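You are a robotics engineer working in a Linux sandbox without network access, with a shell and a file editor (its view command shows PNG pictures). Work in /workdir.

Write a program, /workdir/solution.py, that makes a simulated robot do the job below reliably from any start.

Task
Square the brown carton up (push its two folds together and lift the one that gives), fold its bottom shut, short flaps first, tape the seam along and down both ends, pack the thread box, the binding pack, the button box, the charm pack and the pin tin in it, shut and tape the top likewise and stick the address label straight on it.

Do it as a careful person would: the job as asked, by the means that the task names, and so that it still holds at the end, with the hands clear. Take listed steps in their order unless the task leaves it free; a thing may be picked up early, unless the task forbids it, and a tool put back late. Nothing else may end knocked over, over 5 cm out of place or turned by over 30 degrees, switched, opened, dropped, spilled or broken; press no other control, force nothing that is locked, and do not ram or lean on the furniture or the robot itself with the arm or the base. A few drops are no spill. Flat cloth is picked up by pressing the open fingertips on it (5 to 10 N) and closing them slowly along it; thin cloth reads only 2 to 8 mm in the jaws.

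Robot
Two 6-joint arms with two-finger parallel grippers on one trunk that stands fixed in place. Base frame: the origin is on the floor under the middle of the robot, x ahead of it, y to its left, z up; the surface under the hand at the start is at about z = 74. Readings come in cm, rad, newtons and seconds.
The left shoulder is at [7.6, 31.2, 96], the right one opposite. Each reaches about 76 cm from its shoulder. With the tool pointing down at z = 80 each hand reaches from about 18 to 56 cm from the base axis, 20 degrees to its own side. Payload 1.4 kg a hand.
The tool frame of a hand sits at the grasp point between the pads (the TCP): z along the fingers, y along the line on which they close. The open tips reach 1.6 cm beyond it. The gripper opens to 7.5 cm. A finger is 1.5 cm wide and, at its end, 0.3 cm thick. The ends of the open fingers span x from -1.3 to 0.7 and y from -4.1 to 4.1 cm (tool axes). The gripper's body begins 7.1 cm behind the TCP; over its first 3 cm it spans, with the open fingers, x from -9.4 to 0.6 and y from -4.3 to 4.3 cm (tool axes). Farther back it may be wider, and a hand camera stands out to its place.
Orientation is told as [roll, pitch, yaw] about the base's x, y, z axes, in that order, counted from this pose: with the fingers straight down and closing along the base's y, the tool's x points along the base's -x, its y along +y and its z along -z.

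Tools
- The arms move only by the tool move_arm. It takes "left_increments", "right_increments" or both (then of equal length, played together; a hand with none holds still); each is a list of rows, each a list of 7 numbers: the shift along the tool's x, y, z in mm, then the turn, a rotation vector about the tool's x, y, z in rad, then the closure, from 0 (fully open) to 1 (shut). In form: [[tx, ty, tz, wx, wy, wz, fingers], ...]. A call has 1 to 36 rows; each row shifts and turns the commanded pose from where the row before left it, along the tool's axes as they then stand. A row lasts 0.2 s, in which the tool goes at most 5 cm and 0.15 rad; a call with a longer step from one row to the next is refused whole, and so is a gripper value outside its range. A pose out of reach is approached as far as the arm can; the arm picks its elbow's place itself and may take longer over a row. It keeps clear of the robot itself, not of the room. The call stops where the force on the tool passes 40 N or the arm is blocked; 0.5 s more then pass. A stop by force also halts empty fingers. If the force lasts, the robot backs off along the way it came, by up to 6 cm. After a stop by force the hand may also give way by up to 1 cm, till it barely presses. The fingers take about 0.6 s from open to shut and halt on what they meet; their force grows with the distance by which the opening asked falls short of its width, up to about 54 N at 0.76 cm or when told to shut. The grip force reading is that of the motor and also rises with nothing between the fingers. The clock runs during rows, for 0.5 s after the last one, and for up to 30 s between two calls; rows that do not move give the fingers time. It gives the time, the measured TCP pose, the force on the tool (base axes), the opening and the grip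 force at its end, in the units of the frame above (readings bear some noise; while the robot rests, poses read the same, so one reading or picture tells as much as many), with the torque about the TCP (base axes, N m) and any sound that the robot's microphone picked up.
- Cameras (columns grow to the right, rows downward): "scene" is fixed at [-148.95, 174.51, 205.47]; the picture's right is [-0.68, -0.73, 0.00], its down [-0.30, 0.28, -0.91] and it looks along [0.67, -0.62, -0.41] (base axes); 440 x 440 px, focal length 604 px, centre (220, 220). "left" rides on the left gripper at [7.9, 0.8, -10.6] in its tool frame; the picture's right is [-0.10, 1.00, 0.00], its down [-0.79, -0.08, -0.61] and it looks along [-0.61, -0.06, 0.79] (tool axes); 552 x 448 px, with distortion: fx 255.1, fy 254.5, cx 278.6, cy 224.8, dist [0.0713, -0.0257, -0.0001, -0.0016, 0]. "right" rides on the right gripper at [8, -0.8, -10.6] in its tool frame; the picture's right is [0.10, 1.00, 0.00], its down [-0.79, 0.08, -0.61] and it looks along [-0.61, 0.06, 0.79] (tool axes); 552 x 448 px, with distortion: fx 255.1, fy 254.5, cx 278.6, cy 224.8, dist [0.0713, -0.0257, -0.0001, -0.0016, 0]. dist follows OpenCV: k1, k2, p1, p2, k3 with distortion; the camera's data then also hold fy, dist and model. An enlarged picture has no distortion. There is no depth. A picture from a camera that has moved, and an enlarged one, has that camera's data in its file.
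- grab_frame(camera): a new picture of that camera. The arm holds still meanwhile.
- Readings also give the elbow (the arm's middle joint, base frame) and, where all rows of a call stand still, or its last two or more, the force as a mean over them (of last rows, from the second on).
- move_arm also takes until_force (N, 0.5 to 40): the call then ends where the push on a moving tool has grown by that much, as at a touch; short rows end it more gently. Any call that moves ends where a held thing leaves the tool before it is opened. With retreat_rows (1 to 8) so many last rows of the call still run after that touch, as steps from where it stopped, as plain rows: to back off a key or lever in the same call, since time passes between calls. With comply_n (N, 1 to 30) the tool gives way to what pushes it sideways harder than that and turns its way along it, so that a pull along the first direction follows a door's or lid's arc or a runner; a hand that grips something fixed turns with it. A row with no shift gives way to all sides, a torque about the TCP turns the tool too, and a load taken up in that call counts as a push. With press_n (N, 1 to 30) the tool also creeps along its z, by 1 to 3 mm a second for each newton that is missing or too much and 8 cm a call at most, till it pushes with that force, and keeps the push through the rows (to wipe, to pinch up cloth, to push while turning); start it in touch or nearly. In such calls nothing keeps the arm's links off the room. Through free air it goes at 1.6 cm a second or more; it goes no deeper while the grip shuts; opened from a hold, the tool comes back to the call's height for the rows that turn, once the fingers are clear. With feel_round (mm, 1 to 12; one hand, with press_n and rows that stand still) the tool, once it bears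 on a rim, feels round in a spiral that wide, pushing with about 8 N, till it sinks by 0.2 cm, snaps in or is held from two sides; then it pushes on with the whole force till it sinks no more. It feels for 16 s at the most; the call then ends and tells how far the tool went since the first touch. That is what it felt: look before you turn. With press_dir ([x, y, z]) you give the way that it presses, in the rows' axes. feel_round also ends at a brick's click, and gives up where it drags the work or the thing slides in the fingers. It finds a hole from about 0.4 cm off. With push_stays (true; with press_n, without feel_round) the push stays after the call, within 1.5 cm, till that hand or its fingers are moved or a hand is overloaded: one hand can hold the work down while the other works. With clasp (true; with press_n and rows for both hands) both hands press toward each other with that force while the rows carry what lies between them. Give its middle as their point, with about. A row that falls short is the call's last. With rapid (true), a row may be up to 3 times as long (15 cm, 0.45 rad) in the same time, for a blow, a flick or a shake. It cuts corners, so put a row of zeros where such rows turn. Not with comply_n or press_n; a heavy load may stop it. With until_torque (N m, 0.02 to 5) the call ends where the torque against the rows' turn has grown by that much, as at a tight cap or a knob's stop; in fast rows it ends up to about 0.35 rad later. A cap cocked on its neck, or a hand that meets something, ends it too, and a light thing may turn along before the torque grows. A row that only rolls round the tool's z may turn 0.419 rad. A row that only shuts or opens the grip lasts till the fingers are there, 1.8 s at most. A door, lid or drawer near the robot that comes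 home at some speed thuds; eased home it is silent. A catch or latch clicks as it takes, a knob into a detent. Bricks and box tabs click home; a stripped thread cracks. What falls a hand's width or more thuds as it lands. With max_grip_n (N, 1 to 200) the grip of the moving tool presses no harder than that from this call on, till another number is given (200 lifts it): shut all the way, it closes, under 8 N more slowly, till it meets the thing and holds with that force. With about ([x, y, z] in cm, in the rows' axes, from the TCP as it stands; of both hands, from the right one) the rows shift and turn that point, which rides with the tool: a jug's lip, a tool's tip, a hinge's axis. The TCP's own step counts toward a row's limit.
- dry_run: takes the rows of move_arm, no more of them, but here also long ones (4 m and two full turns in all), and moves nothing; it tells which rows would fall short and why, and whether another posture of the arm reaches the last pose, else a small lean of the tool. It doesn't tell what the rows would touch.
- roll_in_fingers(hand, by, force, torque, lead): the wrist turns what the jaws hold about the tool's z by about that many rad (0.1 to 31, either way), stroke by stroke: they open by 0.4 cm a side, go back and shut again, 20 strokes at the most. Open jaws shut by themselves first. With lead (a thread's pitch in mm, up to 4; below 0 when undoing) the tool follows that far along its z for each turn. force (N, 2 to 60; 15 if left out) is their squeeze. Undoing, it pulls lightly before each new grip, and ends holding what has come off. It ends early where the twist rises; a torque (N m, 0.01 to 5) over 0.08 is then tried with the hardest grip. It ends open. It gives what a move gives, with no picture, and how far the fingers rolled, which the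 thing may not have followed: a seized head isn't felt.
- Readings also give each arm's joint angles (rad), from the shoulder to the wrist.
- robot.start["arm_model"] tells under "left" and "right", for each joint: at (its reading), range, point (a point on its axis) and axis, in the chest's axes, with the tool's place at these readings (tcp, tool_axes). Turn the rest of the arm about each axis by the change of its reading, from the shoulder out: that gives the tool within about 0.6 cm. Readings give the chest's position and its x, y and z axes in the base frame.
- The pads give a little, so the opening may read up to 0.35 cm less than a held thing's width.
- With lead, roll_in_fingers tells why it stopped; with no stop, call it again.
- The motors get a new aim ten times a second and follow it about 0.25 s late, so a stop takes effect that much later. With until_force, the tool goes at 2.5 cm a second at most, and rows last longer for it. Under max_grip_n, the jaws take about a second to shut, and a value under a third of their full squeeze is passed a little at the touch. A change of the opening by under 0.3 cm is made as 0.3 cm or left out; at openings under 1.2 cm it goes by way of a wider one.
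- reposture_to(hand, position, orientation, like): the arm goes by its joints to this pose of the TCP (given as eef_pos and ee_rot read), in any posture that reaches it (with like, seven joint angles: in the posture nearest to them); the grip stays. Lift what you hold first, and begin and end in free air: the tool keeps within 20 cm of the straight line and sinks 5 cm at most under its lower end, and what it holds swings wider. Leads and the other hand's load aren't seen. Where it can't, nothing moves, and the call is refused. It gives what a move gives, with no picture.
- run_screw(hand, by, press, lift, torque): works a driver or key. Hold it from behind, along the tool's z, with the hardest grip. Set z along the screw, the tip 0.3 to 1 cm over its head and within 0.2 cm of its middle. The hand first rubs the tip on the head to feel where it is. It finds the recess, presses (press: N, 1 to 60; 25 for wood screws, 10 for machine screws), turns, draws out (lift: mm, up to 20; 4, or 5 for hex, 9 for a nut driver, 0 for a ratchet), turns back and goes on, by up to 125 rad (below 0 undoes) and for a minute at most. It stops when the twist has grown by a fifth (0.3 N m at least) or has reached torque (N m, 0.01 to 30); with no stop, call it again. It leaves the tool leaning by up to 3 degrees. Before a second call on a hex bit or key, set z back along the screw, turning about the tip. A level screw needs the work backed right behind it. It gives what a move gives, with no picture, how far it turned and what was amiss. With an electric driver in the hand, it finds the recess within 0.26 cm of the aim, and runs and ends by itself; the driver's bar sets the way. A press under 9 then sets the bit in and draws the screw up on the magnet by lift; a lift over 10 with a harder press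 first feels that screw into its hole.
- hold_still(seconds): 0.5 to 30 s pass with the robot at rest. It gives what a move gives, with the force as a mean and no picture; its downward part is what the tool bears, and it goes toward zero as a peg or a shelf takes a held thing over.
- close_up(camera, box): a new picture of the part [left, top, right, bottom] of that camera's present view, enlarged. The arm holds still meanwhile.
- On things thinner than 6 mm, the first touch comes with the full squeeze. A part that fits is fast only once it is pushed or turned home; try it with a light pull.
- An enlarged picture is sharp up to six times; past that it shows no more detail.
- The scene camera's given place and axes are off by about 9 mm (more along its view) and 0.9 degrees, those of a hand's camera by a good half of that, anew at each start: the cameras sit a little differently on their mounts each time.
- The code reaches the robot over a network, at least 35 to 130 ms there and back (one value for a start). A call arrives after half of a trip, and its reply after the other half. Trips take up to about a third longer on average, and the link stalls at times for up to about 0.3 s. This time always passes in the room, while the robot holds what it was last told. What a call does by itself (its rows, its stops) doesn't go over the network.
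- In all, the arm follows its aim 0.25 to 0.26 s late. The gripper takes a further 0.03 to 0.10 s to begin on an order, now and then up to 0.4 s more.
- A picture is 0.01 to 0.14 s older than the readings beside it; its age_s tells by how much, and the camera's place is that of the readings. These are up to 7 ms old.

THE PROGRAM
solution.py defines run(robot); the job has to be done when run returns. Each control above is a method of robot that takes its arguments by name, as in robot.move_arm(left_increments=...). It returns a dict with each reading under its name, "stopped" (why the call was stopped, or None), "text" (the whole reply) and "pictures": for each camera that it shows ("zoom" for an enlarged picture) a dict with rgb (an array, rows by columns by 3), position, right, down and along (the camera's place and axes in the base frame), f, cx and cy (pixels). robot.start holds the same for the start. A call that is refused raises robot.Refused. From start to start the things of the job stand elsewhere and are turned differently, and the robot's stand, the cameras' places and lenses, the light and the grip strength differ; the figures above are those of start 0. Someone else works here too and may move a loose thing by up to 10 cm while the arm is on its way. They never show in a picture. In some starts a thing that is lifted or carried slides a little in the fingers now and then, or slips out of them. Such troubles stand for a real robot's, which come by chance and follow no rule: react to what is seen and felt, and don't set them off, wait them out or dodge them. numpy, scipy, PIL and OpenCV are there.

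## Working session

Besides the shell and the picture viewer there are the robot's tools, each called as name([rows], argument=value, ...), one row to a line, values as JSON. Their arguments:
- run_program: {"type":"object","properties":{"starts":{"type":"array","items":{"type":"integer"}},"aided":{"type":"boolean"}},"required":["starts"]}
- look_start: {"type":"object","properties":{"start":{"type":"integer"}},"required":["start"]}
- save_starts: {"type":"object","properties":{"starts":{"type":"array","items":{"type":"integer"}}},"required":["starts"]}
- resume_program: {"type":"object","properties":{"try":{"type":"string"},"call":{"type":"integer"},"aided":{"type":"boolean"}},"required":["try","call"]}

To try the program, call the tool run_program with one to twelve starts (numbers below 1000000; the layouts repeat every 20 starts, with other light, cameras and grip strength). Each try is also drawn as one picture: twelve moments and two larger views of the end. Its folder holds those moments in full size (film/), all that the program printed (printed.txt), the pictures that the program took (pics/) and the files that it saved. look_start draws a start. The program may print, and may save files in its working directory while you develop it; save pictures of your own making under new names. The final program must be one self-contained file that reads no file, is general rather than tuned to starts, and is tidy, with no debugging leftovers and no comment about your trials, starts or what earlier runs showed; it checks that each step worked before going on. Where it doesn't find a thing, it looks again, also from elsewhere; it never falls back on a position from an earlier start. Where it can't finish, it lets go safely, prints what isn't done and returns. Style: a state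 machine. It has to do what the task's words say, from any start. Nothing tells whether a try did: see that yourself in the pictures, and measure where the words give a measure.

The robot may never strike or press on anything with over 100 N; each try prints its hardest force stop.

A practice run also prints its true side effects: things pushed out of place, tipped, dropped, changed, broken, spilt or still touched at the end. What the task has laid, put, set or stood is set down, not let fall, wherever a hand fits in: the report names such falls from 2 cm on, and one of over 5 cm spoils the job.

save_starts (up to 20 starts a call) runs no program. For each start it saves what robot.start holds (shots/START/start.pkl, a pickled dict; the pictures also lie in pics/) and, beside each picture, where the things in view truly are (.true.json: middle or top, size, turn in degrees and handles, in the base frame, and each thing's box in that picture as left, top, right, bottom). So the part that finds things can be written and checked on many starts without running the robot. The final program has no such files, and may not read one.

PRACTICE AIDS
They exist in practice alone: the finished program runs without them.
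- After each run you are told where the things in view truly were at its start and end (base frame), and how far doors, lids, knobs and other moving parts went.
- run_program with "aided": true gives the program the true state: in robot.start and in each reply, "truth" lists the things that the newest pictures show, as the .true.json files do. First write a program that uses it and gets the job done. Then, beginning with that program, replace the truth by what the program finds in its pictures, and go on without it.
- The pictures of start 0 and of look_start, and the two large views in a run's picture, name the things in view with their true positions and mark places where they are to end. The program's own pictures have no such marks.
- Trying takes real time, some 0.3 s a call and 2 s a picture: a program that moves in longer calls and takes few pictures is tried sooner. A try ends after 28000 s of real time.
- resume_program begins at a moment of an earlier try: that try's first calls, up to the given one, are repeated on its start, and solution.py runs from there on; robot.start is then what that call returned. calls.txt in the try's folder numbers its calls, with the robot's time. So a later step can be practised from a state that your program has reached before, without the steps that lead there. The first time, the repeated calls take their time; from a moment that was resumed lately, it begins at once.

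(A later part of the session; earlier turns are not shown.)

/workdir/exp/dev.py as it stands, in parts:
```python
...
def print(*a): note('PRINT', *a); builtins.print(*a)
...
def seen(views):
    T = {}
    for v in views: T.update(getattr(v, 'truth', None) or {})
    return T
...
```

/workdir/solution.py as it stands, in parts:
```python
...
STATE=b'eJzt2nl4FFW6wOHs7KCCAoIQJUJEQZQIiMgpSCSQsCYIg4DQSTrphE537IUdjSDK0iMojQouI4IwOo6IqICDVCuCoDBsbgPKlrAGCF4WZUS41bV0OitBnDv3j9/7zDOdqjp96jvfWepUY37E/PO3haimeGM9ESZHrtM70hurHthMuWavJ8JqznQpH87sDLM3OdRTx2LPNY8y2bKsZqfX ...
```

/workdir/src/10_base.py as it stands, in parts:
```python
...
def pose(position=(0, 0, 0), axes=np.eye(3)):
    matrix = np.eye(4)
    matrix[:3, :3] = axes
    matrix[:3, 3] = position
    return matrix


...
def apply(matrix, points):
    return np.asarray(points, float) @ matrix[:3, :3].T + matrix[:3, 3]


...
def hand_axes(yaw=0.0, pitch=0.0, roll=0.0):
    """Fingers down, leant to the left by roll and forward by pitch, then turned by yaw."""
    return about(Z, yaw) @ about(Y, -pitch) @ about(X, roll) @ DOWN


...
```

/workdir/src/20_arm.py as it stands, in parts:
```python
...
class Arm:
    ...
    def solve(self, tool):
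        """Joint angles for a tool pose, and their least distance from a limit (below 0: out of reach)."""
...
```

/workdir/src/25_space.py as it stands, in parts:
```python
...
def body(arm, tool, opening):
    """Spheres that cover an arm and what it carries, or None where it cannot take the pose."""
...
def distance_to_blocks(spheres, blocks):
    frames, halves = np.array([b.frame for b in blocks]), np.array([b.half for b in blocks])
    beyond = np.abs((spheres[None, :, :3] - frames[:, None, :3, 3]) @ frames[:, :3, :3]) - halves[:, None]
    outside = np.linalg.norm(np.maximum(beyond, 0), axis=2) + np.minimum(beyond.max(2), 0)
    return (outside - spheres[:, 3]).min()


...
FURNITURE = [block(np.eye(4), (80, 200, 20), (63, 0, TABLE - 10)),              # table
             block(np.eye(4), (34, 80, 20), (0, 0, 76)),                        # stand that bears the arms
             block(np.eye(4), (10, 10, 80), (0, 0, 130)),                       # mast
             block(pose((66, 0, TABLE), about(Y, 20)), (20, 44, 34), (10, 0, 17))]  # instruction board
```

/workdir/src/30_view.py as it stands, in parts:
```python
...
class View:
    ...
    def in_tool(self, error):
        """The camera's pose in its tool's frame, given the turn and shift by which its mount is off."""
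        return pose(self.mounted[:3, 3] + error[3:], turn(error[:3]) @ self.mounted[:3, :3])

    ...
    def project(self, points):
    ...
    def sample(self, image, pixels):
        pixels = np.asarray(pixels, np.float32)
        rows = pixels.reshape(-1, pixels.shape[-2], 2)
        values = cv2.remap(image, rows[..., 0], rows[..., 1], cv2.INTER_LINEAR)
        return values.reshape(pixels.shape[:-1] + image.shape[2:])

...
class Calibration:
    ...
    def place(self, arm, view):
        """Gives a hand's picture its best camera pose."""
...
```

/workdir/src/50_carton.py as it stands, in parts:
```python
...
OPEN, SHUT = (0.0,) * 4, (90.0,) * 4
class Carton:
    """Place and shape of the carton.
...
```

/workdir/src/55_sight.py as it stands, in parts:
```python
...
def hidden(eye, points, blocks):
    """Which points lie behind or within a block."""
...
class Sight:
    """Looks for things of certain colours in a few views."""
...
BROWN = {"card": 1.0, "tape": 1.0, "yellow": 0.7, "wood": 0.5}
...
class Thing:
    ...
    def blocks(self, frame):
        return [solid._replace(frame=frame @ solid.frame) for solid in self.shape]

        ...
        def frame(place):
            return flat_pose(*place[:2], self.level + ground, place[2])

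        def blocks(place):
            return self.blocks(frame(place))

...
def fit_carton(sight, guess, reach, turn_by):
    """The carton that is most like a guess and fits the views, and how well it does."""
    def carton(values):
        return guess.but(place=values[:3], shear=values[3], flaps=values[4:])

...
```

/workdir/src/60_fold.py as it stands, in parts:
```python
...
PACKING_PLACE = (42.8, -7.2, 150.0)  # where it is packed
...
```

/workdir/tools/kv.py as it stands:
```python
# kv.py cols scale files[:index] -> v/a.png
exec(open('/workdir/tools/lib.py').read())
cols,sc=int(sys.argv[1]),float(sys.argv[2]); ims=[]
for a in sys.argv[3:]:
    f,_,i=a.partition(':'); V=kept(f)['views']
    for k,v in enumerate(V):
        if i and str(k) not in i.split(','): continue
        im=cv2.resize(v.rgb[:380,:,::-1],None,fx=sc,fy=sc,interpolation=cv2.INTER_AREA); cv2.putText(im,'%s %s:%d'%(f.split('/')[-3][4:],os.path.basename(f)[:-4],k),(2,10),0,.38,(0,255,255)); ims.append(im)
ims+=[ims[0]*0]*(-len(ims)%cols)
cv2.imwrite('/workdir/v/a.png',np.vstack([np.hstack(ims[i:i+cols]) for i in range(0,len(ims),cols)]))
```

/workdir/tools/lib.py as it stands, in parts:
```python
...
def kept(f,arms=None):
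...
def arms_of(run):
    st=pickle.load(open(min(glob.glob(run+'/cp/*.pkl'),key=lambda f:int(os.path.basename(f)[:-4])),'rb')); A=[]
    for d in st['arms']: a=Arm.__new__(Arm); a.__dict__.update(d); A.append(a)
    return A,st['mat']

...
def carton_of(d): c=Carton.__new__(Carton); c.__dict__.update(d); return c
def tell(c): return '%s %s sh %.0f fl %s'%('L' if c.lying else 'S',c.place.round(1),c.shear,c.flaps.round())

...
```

```bash
cd /workdir && cat > tools/sum.sh <<'E'
#!/bin/bash
# summary of runs: sum.sh 063
for D in /workdir/runs/$1_start*; do echo "== ${D##*_}: $(grep settle $D/log.txt | awk '{printf "%s ",$4}') $(grep STATE $D/log.txt | grep -v inspect | awk '{printf "%s ",$5}' | sed 's/fold_//g; s/_carton//g; s/_gun//g; s/stick_//; s/survey park //; s/pack pack pack pack pack/PACK5/')"
grep -E 'Trouble|STOPPED|short by|no way|Traceback|Not done| label \(' $D/log.txt | cut -c1-${W:-200}; done
E
chmod +x tools/sum.sh; tools/sum.sh 063; grep -hE 'find.*(NONE|true)' runs/063_start*/log.txt | cut -c1-170 | head -40
```

```text
== start0: oooooooooooooooooo  align square stand short short move long tape turn_over stand PACK5 move short long move tape recover 
27    find address label (60.65 -30.3 -11.37) 510 0.94 0.91 0.91  err (0.09 0.13 0 0.63)
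528 PRINT Trouble in tape: the roller has left its way.
530 PRINT Not done: shut and tape its top; stick the label on; put the gun back
== start1: o-ooo-oooooooxooo-  align square stand short short move short move short move short 
27    find address label (61.48 -30.55 189.3) 434 0.91 0.87 0.87  err (0.04 0.17 0 0.26)
226 PRINT Not done: shut and tape its bottom; pack it; shut and tape its top; stick the label on; put the gun back
== start12: o-ooo-ooooooooooo-  square stand short move long tape turn_over stand PACK5 move short long tape align label return 
27    find address label (59.3 -30.81 0.18) 549 0.88 0.72 0.72  err (0.05 0.01 0 0.18)
517    find address label (59.34 -30.8 0.03) 66 0.91 0.90 0.90  err (0.09 0.01 0 0.03)
549    label (-0.24 0.09 -0.05) 0.34 (84.5 84.5)
== start2: oooooooo-ooooooooo  align square stand short move long tape turn_over stand PACK5 move short long tape align label return 
27    find address label (62.81 -31.58 166.4) 524 0.93 0.99 0.99  err (0.13 -0.03 0 0.4)
526    find address label (62.6 -31.56 -13.85) 66 0.92 0.91 0.91  err (-0.08 -0.01 0 0.15)
557    label (-0.12 -0.36 -0.05) -0.54 (84.4 84.5)
== start3: ooooo-ooooooooooo-  align square stand short move long tape recover 
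27    find address label (59.91 -29.9 156.2) 554 0.90 0.84 0.84  err (0.06 0.03 0 0.16)
217 PRINT Trouble in tape: the roller has left its way.
219 PRINT Not done: shut and tape its bottom; pack it; shut and tape its top; stick the label on; put the gun back
== start4: ooooooooooooooooo-  align square stand short move long tape turn_over stand pack pack pack pack recover pack pack move short long tape align label return 
27    find address label (58.26 -29.62 3.65) 512 0.91 0.95 0.95  err (0.02 0.07 0 0.65)
335 PRINT Trouble in pack: the hand missed the charm pack.
540    find address label (58.26 -29.63 3.52) 66 0.91 0.89 0.89  err (0.03 0.05 0 0.52)
572    label (-0.15 -0.01 -0.05) 0.47 (84.4 84.5)
== start6: oxooo-oooooooooooo  align square stand short move long tape turn_over stand PACK5 move short long tape recover 
27    find address label (58.63 -33.18 186.7) 514 0.94 0.99 0.99  err (-0.04 -0.05 0 -0.28)
491 PRINT Trouble in tape: the roller has left its way.
493 PRINT Not done: shut and tape its top; stick the label on; put the gun back
== start7: oxooo-oo-ooooooooo  align square stand short move long tape turn_over stand PACK5 move short long tape align label return 
27    find address label (58.57 -30.37 7.94) 483 0.89 0.83 0.83  err (-0.13 -0.08 0 -0.06)
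535    find address label (58.63 -30.33 187.8) 66 0.90 0.77 0.77  err (-0.07 -0.04 0 -0.25)
568    label (-0.24 0.08 -0.05) 0.62 (84.4 84.5)
333    find button box (41.22 27.63 81.15) 41 0.74 0.57 -0.79 NONE err None true (40.8 27.7 75.9) -103.00 tilt 0
274    find binding pack (47.08 25.11 83.3) 66 0.61 0.37 -0.83 NONE err None true (47 25 75.6) -90.00 tilt 0
274    find button box (37.3 26.17 89.34) 34 0.73 0.35 -0.72 NONE err None true (38 26 75.9) -90.00 tilt 0
295    find button box (37.3 26.15 89.38) 36 0.71 0.37 -0.68 NONE err None true (38 26 75.9) -90.00 tilt 0
266    find thread box (57.28 24.24 90.8) 76 0.89 0.88 -0.05  err (0.39 -0.01 0.05 -0.2) true (56.3 24.6 76.1) -89.00 tilt 0
287    find binding pack (48.76 24.2 82.82) 66 0.63 0.31 -0.80 NONE err None true (47.3 24.5 75.6) -89.00 tilt 0
287    find button box (36.44 24.4 177.9) 20 0.55 0.52 -0.77 NONE err None true (38.3 25.4 75.9) -89.00 tilt 0
308    find button box (36.5 24.41 176.5) 18 0.46 0.56 -0.75 NONE err None true (38.3 25.4 75.9) -89.00 tilt 0
291    find binding pack (36.75 28 89.72) 20 0.53 0.46 -0.73 NONE err None true (47 25 75.6) -90.00 tilt 0
291    find button box (35.33 25.38 0.28) 21 0.56 0.49 -0.77 NONE err None true (38 26 75.9) -90.00 tilt 0
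312    find button box (35.36 25.46 177.8) 18 0.50 0.48 -0.72 NONE err None true (38 26 75.9) -90.00 tilt 0
332    find charm pack (52.77 14.84 89.95) 68 0.86 0.61 0.04  err (0.64 -1.38 0 -0.05) true (52.1 16 75.8) -90.00 tilt 0
269    find thread box (55.57 24.61 89.72) 76 0.89 0.88 -0.04  err (0.4 -0.05 0.05 -0.28) true (56 25 76.1) -90.00 tilt 0
269    find binding pack (47 24.59 83.14) 66 0.67 0.38 -0.82 NONE err None true (47 25 75.6) -90.00 tilt 0
291    find button box (33.28 21.41 7.75) 23 0.65 0.16 -0.63 NONE err None true (36.4 23.2 75.9) -80.00 tilt 0
293    find binding pack (44.12 27.09 99.1) 30 0.80 0.67 -0.33 NONE err None true (45.4 23.7 75.6) -80.00 tilt 0
316    find button box (33.3 21.4 8.17) 18 0.71 -0.03 -0.62 NONE err None true (36.4 23.2 75.9) -80.00 tilt 0
316    find charm pack (52.43 13.93 97.47) 68 0.84 0.59 0.01  err (0.14 -0.08 0 -2.53) true (53.1 14.2 75.8) -80.00 tilt 0
318    find button box (35.92 23.02 102.5) 69 0.86 0.58 0.16  err (0.33 0.01 -0 2.52) true (36.4 23.2 75.9) -80.00 tilt 0
```

```bash
cd /workdir && for g in thread binding button charm pin; do echo $g; grep -hE "held (lifted|entry) $g" runs/063_start*/log.txt | sed -E 's/.*held (l|e)[a-z]* [a-z]* [a-z]* off/\1/; s/tilt /t/; s/yaw /y/' | paste - - ; done;  grep -h ' inside ' runs/063_start*/log.txt | grep 'pin(' | cut -c12-220
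```

```text
thread
l (-0.03 0.06 -0.43) t1 y-0.13 5.12	e (0.1 0.08 -0.32) t25 y-0.78 5.12
l (-0.06 -0.05 -0.1) t1 y-0.35 4.86	e (-0.18 -0.05 0.09) t24 y-0.99 4.86
l (-0.01 -0.06 -0.03) t1 y-0.57 4.85	e (0.07 0.15 -0.16) t23 y-1.36 4.85
l (0.04 0.05 -0.21) t1 y-0.07 4.86	e (-0.08 -0.23 -0.31) t24 y-0.54 4.86
l (-0.04 -0.31 0.2) t1 y-1.14 4.87	e (-0.3 -0.21 0.26) t23 y-1.28 4.87
l (0.2 -0.08 -0.14) t1 y-0.70 4.86	e (0.16 -0.04 0.01) t23 y-0.31 4.86
binding
l (0.17 0.14 0.19) t1 y-0.01 4.32	e (0.22 0.14 0.27) t24 y0.21 4.32
l (0.08 -0.01 0.07) t1 y0.18 4.35	e (-0.12 -0.19 0.12) t23 y-0.50 4.35
l (0.1 -0.11 -0.09) t1 y-1.15 4.35	e (0.04 -0.05 0.06) t23 y-1.49 4.35
l (0.06 0.04 -0.23) t0 y0.34 4.34	e (0.14 -0.22 -0.1) t24 y0.17 4.34
l (0.05 -0.16 -0.06) t1 y-1.24 4.35	e (-0.04 0.01 -0.05) t23 y-0.90 4.35
l (0.23 -0.16 -0.04) t1 y-0.54 4.35	e (0.13 -0.06 -0.01) t24 y-0.36 4.35
button
l (0.04 -0.14 -0.01) t0 y-1.06 4.08	e (0.12 -0.19 0.18) t5 y-1.19 4.08
l (-0.34 0.03 -0.05) t0 y-0.31 4.08	e (-0.47 -0.02 0) t5 y-1.02 4.08
l (0.03 -0.17 0.05) t0 y0.66 4.07	e (-0.02 -0.07 0.16) t5 y0.25 4.07
l (-0.16 0.15 -0.18) t0 y-0.14 4.07	e (0.03 -0.03 -0.01) t5 y-0.67 4.07
l (-0.13 -0.1 -0.05) t0 y0.05 4.09	e (-0.16 -0.08 -0.22) t3 y-0.09 4.06
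l (0.02 -0.26 -0.18) t1 y-2.84 4.13	e (-0.02 -0.2 -0.15) t5 y-2.48 4.13
charm
l (0.25 0.17 0.11) t1 y-0.15 5.52	e (0.22 0.08 0.09) t23 y-0.92 5.52
l (-0.23 -0.12 -0.05) t1 y-0.27 5.53	e (-0.46 -0.21 0.08) t24 y-0.24 5.53
l (-0.29 -0.09 0.21) t1 y-1.41 5.54	e (-0.32 -0.06 0.23) t23 y-1.73 5.54
l (-0.13 0.1 -0.47) t1 y0.38 5.54	e (-0.12 -0.09 -0.46) t24 y0.35 5.54
l (-0.04 -0.28 0.19) t1 y-0.59 5.54	e (-0.27 0 0.15) t24 y-0.88 5.54
l (0.08 -0.11 -0.21) t1 y0.24 5.54	e (0.03 0.09 -0.25) t23 y-0.18 5.54
pin
l (-0.18 0.06 0) t1 y-13.05 5.24	e (-0.2 -0.15 0.14) t4 y-14.11 5.24
l (-0.36 -0.08 -0.13) t1 y-0.30 5.26	e (-0.49 -0.26 -0.18) t4 y-0.11 5.26
l (-0.39 -0.08 -0.01) t1 y1.05 5.27	e (-0.3 0.09 0.06) t4 y0.49 5.27
l (-0.41 0.11 -0.27) t1 y-0.01 5.26	e (-0.27 -0.22 -0.15) t5 y0.09 5.26
l (-0.26 -0.13 -0.13) t1 y0.09 5.28	e (-0.39 -0.12 -0.17) t4 y-0.86 5.28
l (-0.09 -0.04 -0.13) t1 y9.60 5.23	e (-0.04 -0.14 -0.06) t4 y9.38 5.23
de thread(1.8 3.7 -3.1 4 3) binding(2 -3.8 -3.7 -5 3) button(-7.6 -4 -3.3 -3 0) charm(-1 -4 -1.6 -6 3) pin(-7.5 3.4 -3.4 -15 0) moved (-0.12 -0.19 0)
de thread(1.8 3.8 -3.1 4.5 3) binding(2.3 -4 -3.7 -5.5 3) button(-7.4 -3.5 -3.3 -2.5 0) charm(-0.8 -3.4 -1.6 -2.5 3) pin(-7.4 3.6 -3.4 -0.5 0) moved (-0.18 -0.01 0)
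de thread(1.9 3.7 -3.1 4.4 3) binding(2 -3.9 -3.7 -5.6 3) button(-7.4 -3.8 -3.3 -0.6 0) charm(-0.5 -3.5 -1.6 -0.6 3) pin(-7.1 3.2 -3.4 -0.6 0) moved (-0.25 -0.31 0)
de thread(1.5 3.8 -3.1 3.8 3) binding(1.8 -4.2 -3.7 -6.2 3) button(-7.5 -3.6 -3.3 -0.2 0) charm(-1.2 -3.6 -1.6 -0.2 3) pin(-7.6 3.7 -3.4 -1.2 0) moved (-0.03 -0.04 0)
de thread(2.2 3.6 -3.1 3.8 4) binding(3.7 -4.4 -3.6 -8.2 5) button(-7.2 -3.7 -3.3 -2.2 0) charm(-0.5 -3.5 -1.7 -2.2 5) pin(-6.9 3.4 -3.4 -1.2 0) moved (0 -0.1 0)
de thread(1.6 3.6 -3.1 4.7 3) binding(2.6 -3.9 -3.6 -3.3 3) button(-7.3 -3.8 -3.3 -1.3 0) charm(-0.7 -3.9 -1.7 -1.3 3) pin(-7.7 3.1 -3.4 8.7 0) moved (-0.15 -0.15 0)
```

```bash
cd /workdir && python3 tools/kv.py 4 0.6 $(ls runs/063_start2/k/*inside.pkl | sed -n '1p;5p') $(ls runs/063_start2/k/*lifted.pkl | sed -n '1p;3p;4p;5p') $(ls runs/063_start2/k/*gunup.pkl | sed -n '1p;2p')
```

```text
(no output)
```

View /workdir/v/a.png

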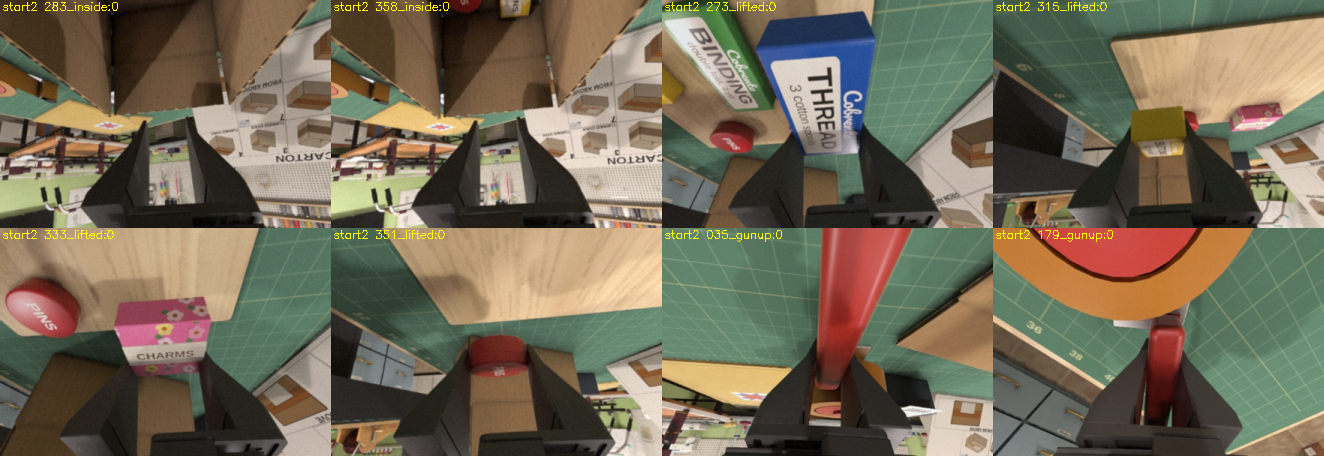

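```bash
cd /workdir && cat > exp/s32.py <<'E'
exec(open('/workdir/tools/lib.py').read())
A=arms_of('runs/063_start2')[0]; V=kept(glob.glob('runs/063_start2/k/*carton.pkl')[3],A)['views']
c=Carton(PACKING_PLACE,False,under=SHUT); B=c.blocks()
P=apply(c.frame,[(x,y,-2.5) for x in np.linspace(-10,8,7) for y in np.linspace(-6.5,6.5,5)])
rng=np.random.default_rng(0)
for arm,v in zip(A,V):
    v.clear; M=v.in_tool(arm.mount); out=[]
    def ev(p):
        tool=c.frame@pose(p[:3],hand_axes(*p[3:]))
        m=arm.solve(tool)[1]
        if m<.12: return -1+m,0,0
        v.camera=tool@M; vis=(v.sample(v.clear,v.project(P))>.99)&~hidden(v.eye,P,B[:8])
        cl=distance_to_blocks(body(arm,tool,7.5),B+FURNITURE)
        return vis.mean()+.1*min(cl-2.5,0)-.002*p[2]+.3*min(m-.25,0),cl,m
    for t in range(6):
        p=np.array([0,0,20,rng.uniform(60,300),0,0.]); b=ev(p)
        for i in range(700):
            q=p+rng.normal(size=6)*(2,2,1.5,12,6,6)*rng.choice([.3,1,2]); e=ev(q)
            if e[0]>b[0]: p,b=q,e
        print(arm.name,p.round(1),np.round(b,2))
E
python3 exp/s32.py
```

```text
left [  3.5   1.8  11.6 233.8   7.3 -12.9] [0.98 2.63 0.51]
left [ 2.4 -1.  11.6 78.2 -1.3  8.3] [0.98 2.81 0.32]
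left [-0.5  0.3 12.3 90.9  7.  23.4] [0.98 2.58 0.72]
left [  3.3   0.5  12.1 202.1   8.8  -7.6] [0.98 2.82 0.3 ]
left [  2.7   0.7  11.5 259.1   4.4 -13.5] [0.98 2.68 0.46]
left [  2.6   0.1  11.  267.2   4.1 -10.7] [0.98 2.55 0.32]
right [  0.4  -0.2  13.5 141.8  -8.1   3.8] [0.97 2.62 0.3 ]
right [  6.3   8.6  17.8 147.9  -3.5  24.8] [0.96 2.79 0.52]
right [  6.1   8.8  15.2 149.   -3.   16.6] [0.97 2.58 0.56]
right [  1.9  -0.6  12.4 145.   -0.8   2.6] [0.98 2.69 0.27]
right [  3.6   0.3  14.  147.8   2.6  12. ] [0.97 2.53 0.44]
right [  3.5   1.   12.5 248.    6.3 -10.8] [0.97 3.17 0.29]
```

```bash
cd /workdir && python3 - <<'E'
s=open('exp/s32.py').read()
s=s[:s.index('    for t in range(6)')].replace('zip(A,V)','zip(A[:1],V)')+'''    for p in [(x,0,z,yaw,pitch,0) for x in (1,3,5) for z in (16.5,) for yaw in (180,200) for pitch in (0,5,10)]: print(p,np.round(ev(np.array(p,float)),2))
'''
exec(s)
E
```

```text
(1, 0, 16.5, 180, 0, 0) [-3.31  0.    0.  ]
(1, 0, 16.5, 180, 5, 0) [-2.7  0.   0. ]
(1, 0, 16.5, 180, 10, 0) [-2.1  0.   0. ]
(1, 0, 16.5, 200, 0, 0) [-3.1  0.   0. ]
(1, 0, 16.5, 200, 5, 0) [-2.6  0.   0. ]
(1, 0, 16.5, 200, 10, 0) [-2.09  0.    0.  ]
(3, 0, 16.5, 180, 0, 0) [-2.7  0.   0. ]
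(3, 0, 16.5, 180, 5, 0) [-2.12  0.    0.  ]
(3, 0, 16.5, 180, 10, 0) [-1.54  0.    0.  ]
(3, 0, 16.5, 200, 0, 0) [-2.5  0.   0. ]
(3, 0, 16.5, 200, 5, 0) [-2.02  0.    0.  ]
(3, 0, 16.5, 200, 10, 0) [-1.54  0.    0.  ]
(5, 0, 16.5, 180, 0, 0) [-2.11  0.    0.  ]
(5, 0, 16.5, 180, 5, 0) [-1.56  0.    0.  ]
(5, 0, 16.5, 180, 10, 0) [-1.01  0.    0.  ]
(5, 0, 16.5, 200, 0, 0) [-1.91  0.    0.  ]
(5, 0, 16.5, 200, 5, 0) [-1.46  0.    0.  ]
(5, 0, 16.5, 200, 10, 0) [-1.02  0.    0.  ]
```

```bash
cd /workdir && cat > exp/p4.py <<'E'
exec(open('/workdir/tools/lib.py').read())
run='runs/'+sys.argv[1]; A=arms_of(run)[0]; seen=set()
H={'flat':Carton((40,-12,90),True,88),'s60':Carton((40,-12,90),True,60),'s30':Carton((40,-12,90),True,30),'s0':Carton((40,-12,90),True,0),'tube':Carton((40,-12,120),False),
 'bot':Carton((40,-12,120),False,flaps=SHUT),'lyshut':Carton((40,-12,90),True,under=SHUT),'open':Carton((40,-12,120),False,under=SHUT),'half':Carton((40,-12,120),False,flaps=(88,88,50,50),under=SHUT),'shut':Carton((40,-12,120),False,flaps=SHUT,under=SHUT)}
print(' '*40,list(H))
for f in sorted(glob.glob(run+'/k/*carton.pkl'))[1:]:
    d=kept(f,A); t=carton_of(d['true']); key=(t.lying,t.shear>45,t.flaps[0]>45,t.flaps[2]//30 if t.flaps[2]>10 else 0,t.under[2]>45)
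    if key in seen: continue
    seen.add(key); s=Sight(d['views'],BROWN); t0=time.time(); R=[fit_carton(s,h,14,60) for h in H.values()]
    print('%-38s'%(tell(t).replace(str(t.place.round(1)),'')+' %d'%t.under[2]),' '.join('%.2f/%d'%(q[1],q[0]) for c,q in R),'%.0fs'%(time.time()-t0))
E
python3 exp/p4.py 063_start2
```

```text
                                         ['flat', 's60', 's30', 's0', 'tube', 'bot', 'lyshut', 'open', 'half', 'shut']
L  sh 88 fl [ 0. -0.  0.  0.] 0        0.90/256 0.36/249 0.29/238 0.34/249 0.31/248 0.28/224 0.28/219 0.25/256 0.32/238 0.36/279 6s
L  sh -1 fl [0. 0. 0. 0.] 0            0.34/230 0.39/254 0.38/233 0.88/238 0.45/291 0.58/257 0.52/252 0.39/272 0.34/259 0.32/261 6s
S  sh 6 fl [ 0.  0.  0. -1.] 1         0.24/243 0.24/241 0.13/302 0.34/261 0.87/302 0.65/292 0.43/253 0.68/297 0.60/305 0.54/272 7s
S  sh 1 fl [92. 94. -1. -1.] 0         0.23/242 0.30/250 0.31/273 0.44/245 0.87/279 0.71/297 0.41/263 0.74/277 0.62/274 0.49/280 7s
S  sh 2 fl [91. 93. 51. 51.] 2         0.22/242 0.20/297 0.27/252 0.40/298 0.86/254 0.81/276 0.44/261 0.82/238 0.75/233 0.48/272 7s
S  sh 2 fl [91. 93. 90. 90.] 0         0.19/252 0.19/309 0.32/229 0.37/300 0.77/304 0.87/254 0.42/246 0.82/259 0.82/259 0.47/270 7s
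L  sh -2 fl [ 0. -0.  1.  1.] 90       0.27/245 0.39/249 0.34/213 0.37/190 0.51/263 0.62/281 0.85/237 0.51/221 0.49/228 0.24/250 7s
S  sh -2 fl [ 0. -0.  1. -1.] 90       0.19/261 0.20/298 0.24/241 0.40/251 0.80/248 0.87/230 0.41/214 0.89/243 0.89/243 0.55/268 7s
S  sh -2 fl [83. 86.  0. -0.] 90       0.27/303 0.21/264 0.28/235 0.34/205 0.74/247 0.73/227 0.43/214 0.87/235 0.87/236 0.65/264 7s
S  sh -0 fl [88. 87. 51. 51.] 90       0.28/258 0.30/315 0.53/195 0.41/195 0.57/231 0.54/239 0.39/202 0.89/226 0.89/226 0.76/265 7s
S  sh -0 fl [90. 90. 90. 90.] 90       0.22/262 0.31/227 0.49/197 0.40/193 0.61/217 0.55/233 0.37/203 0.87/228 0.89/247 0.89/272 7s
```

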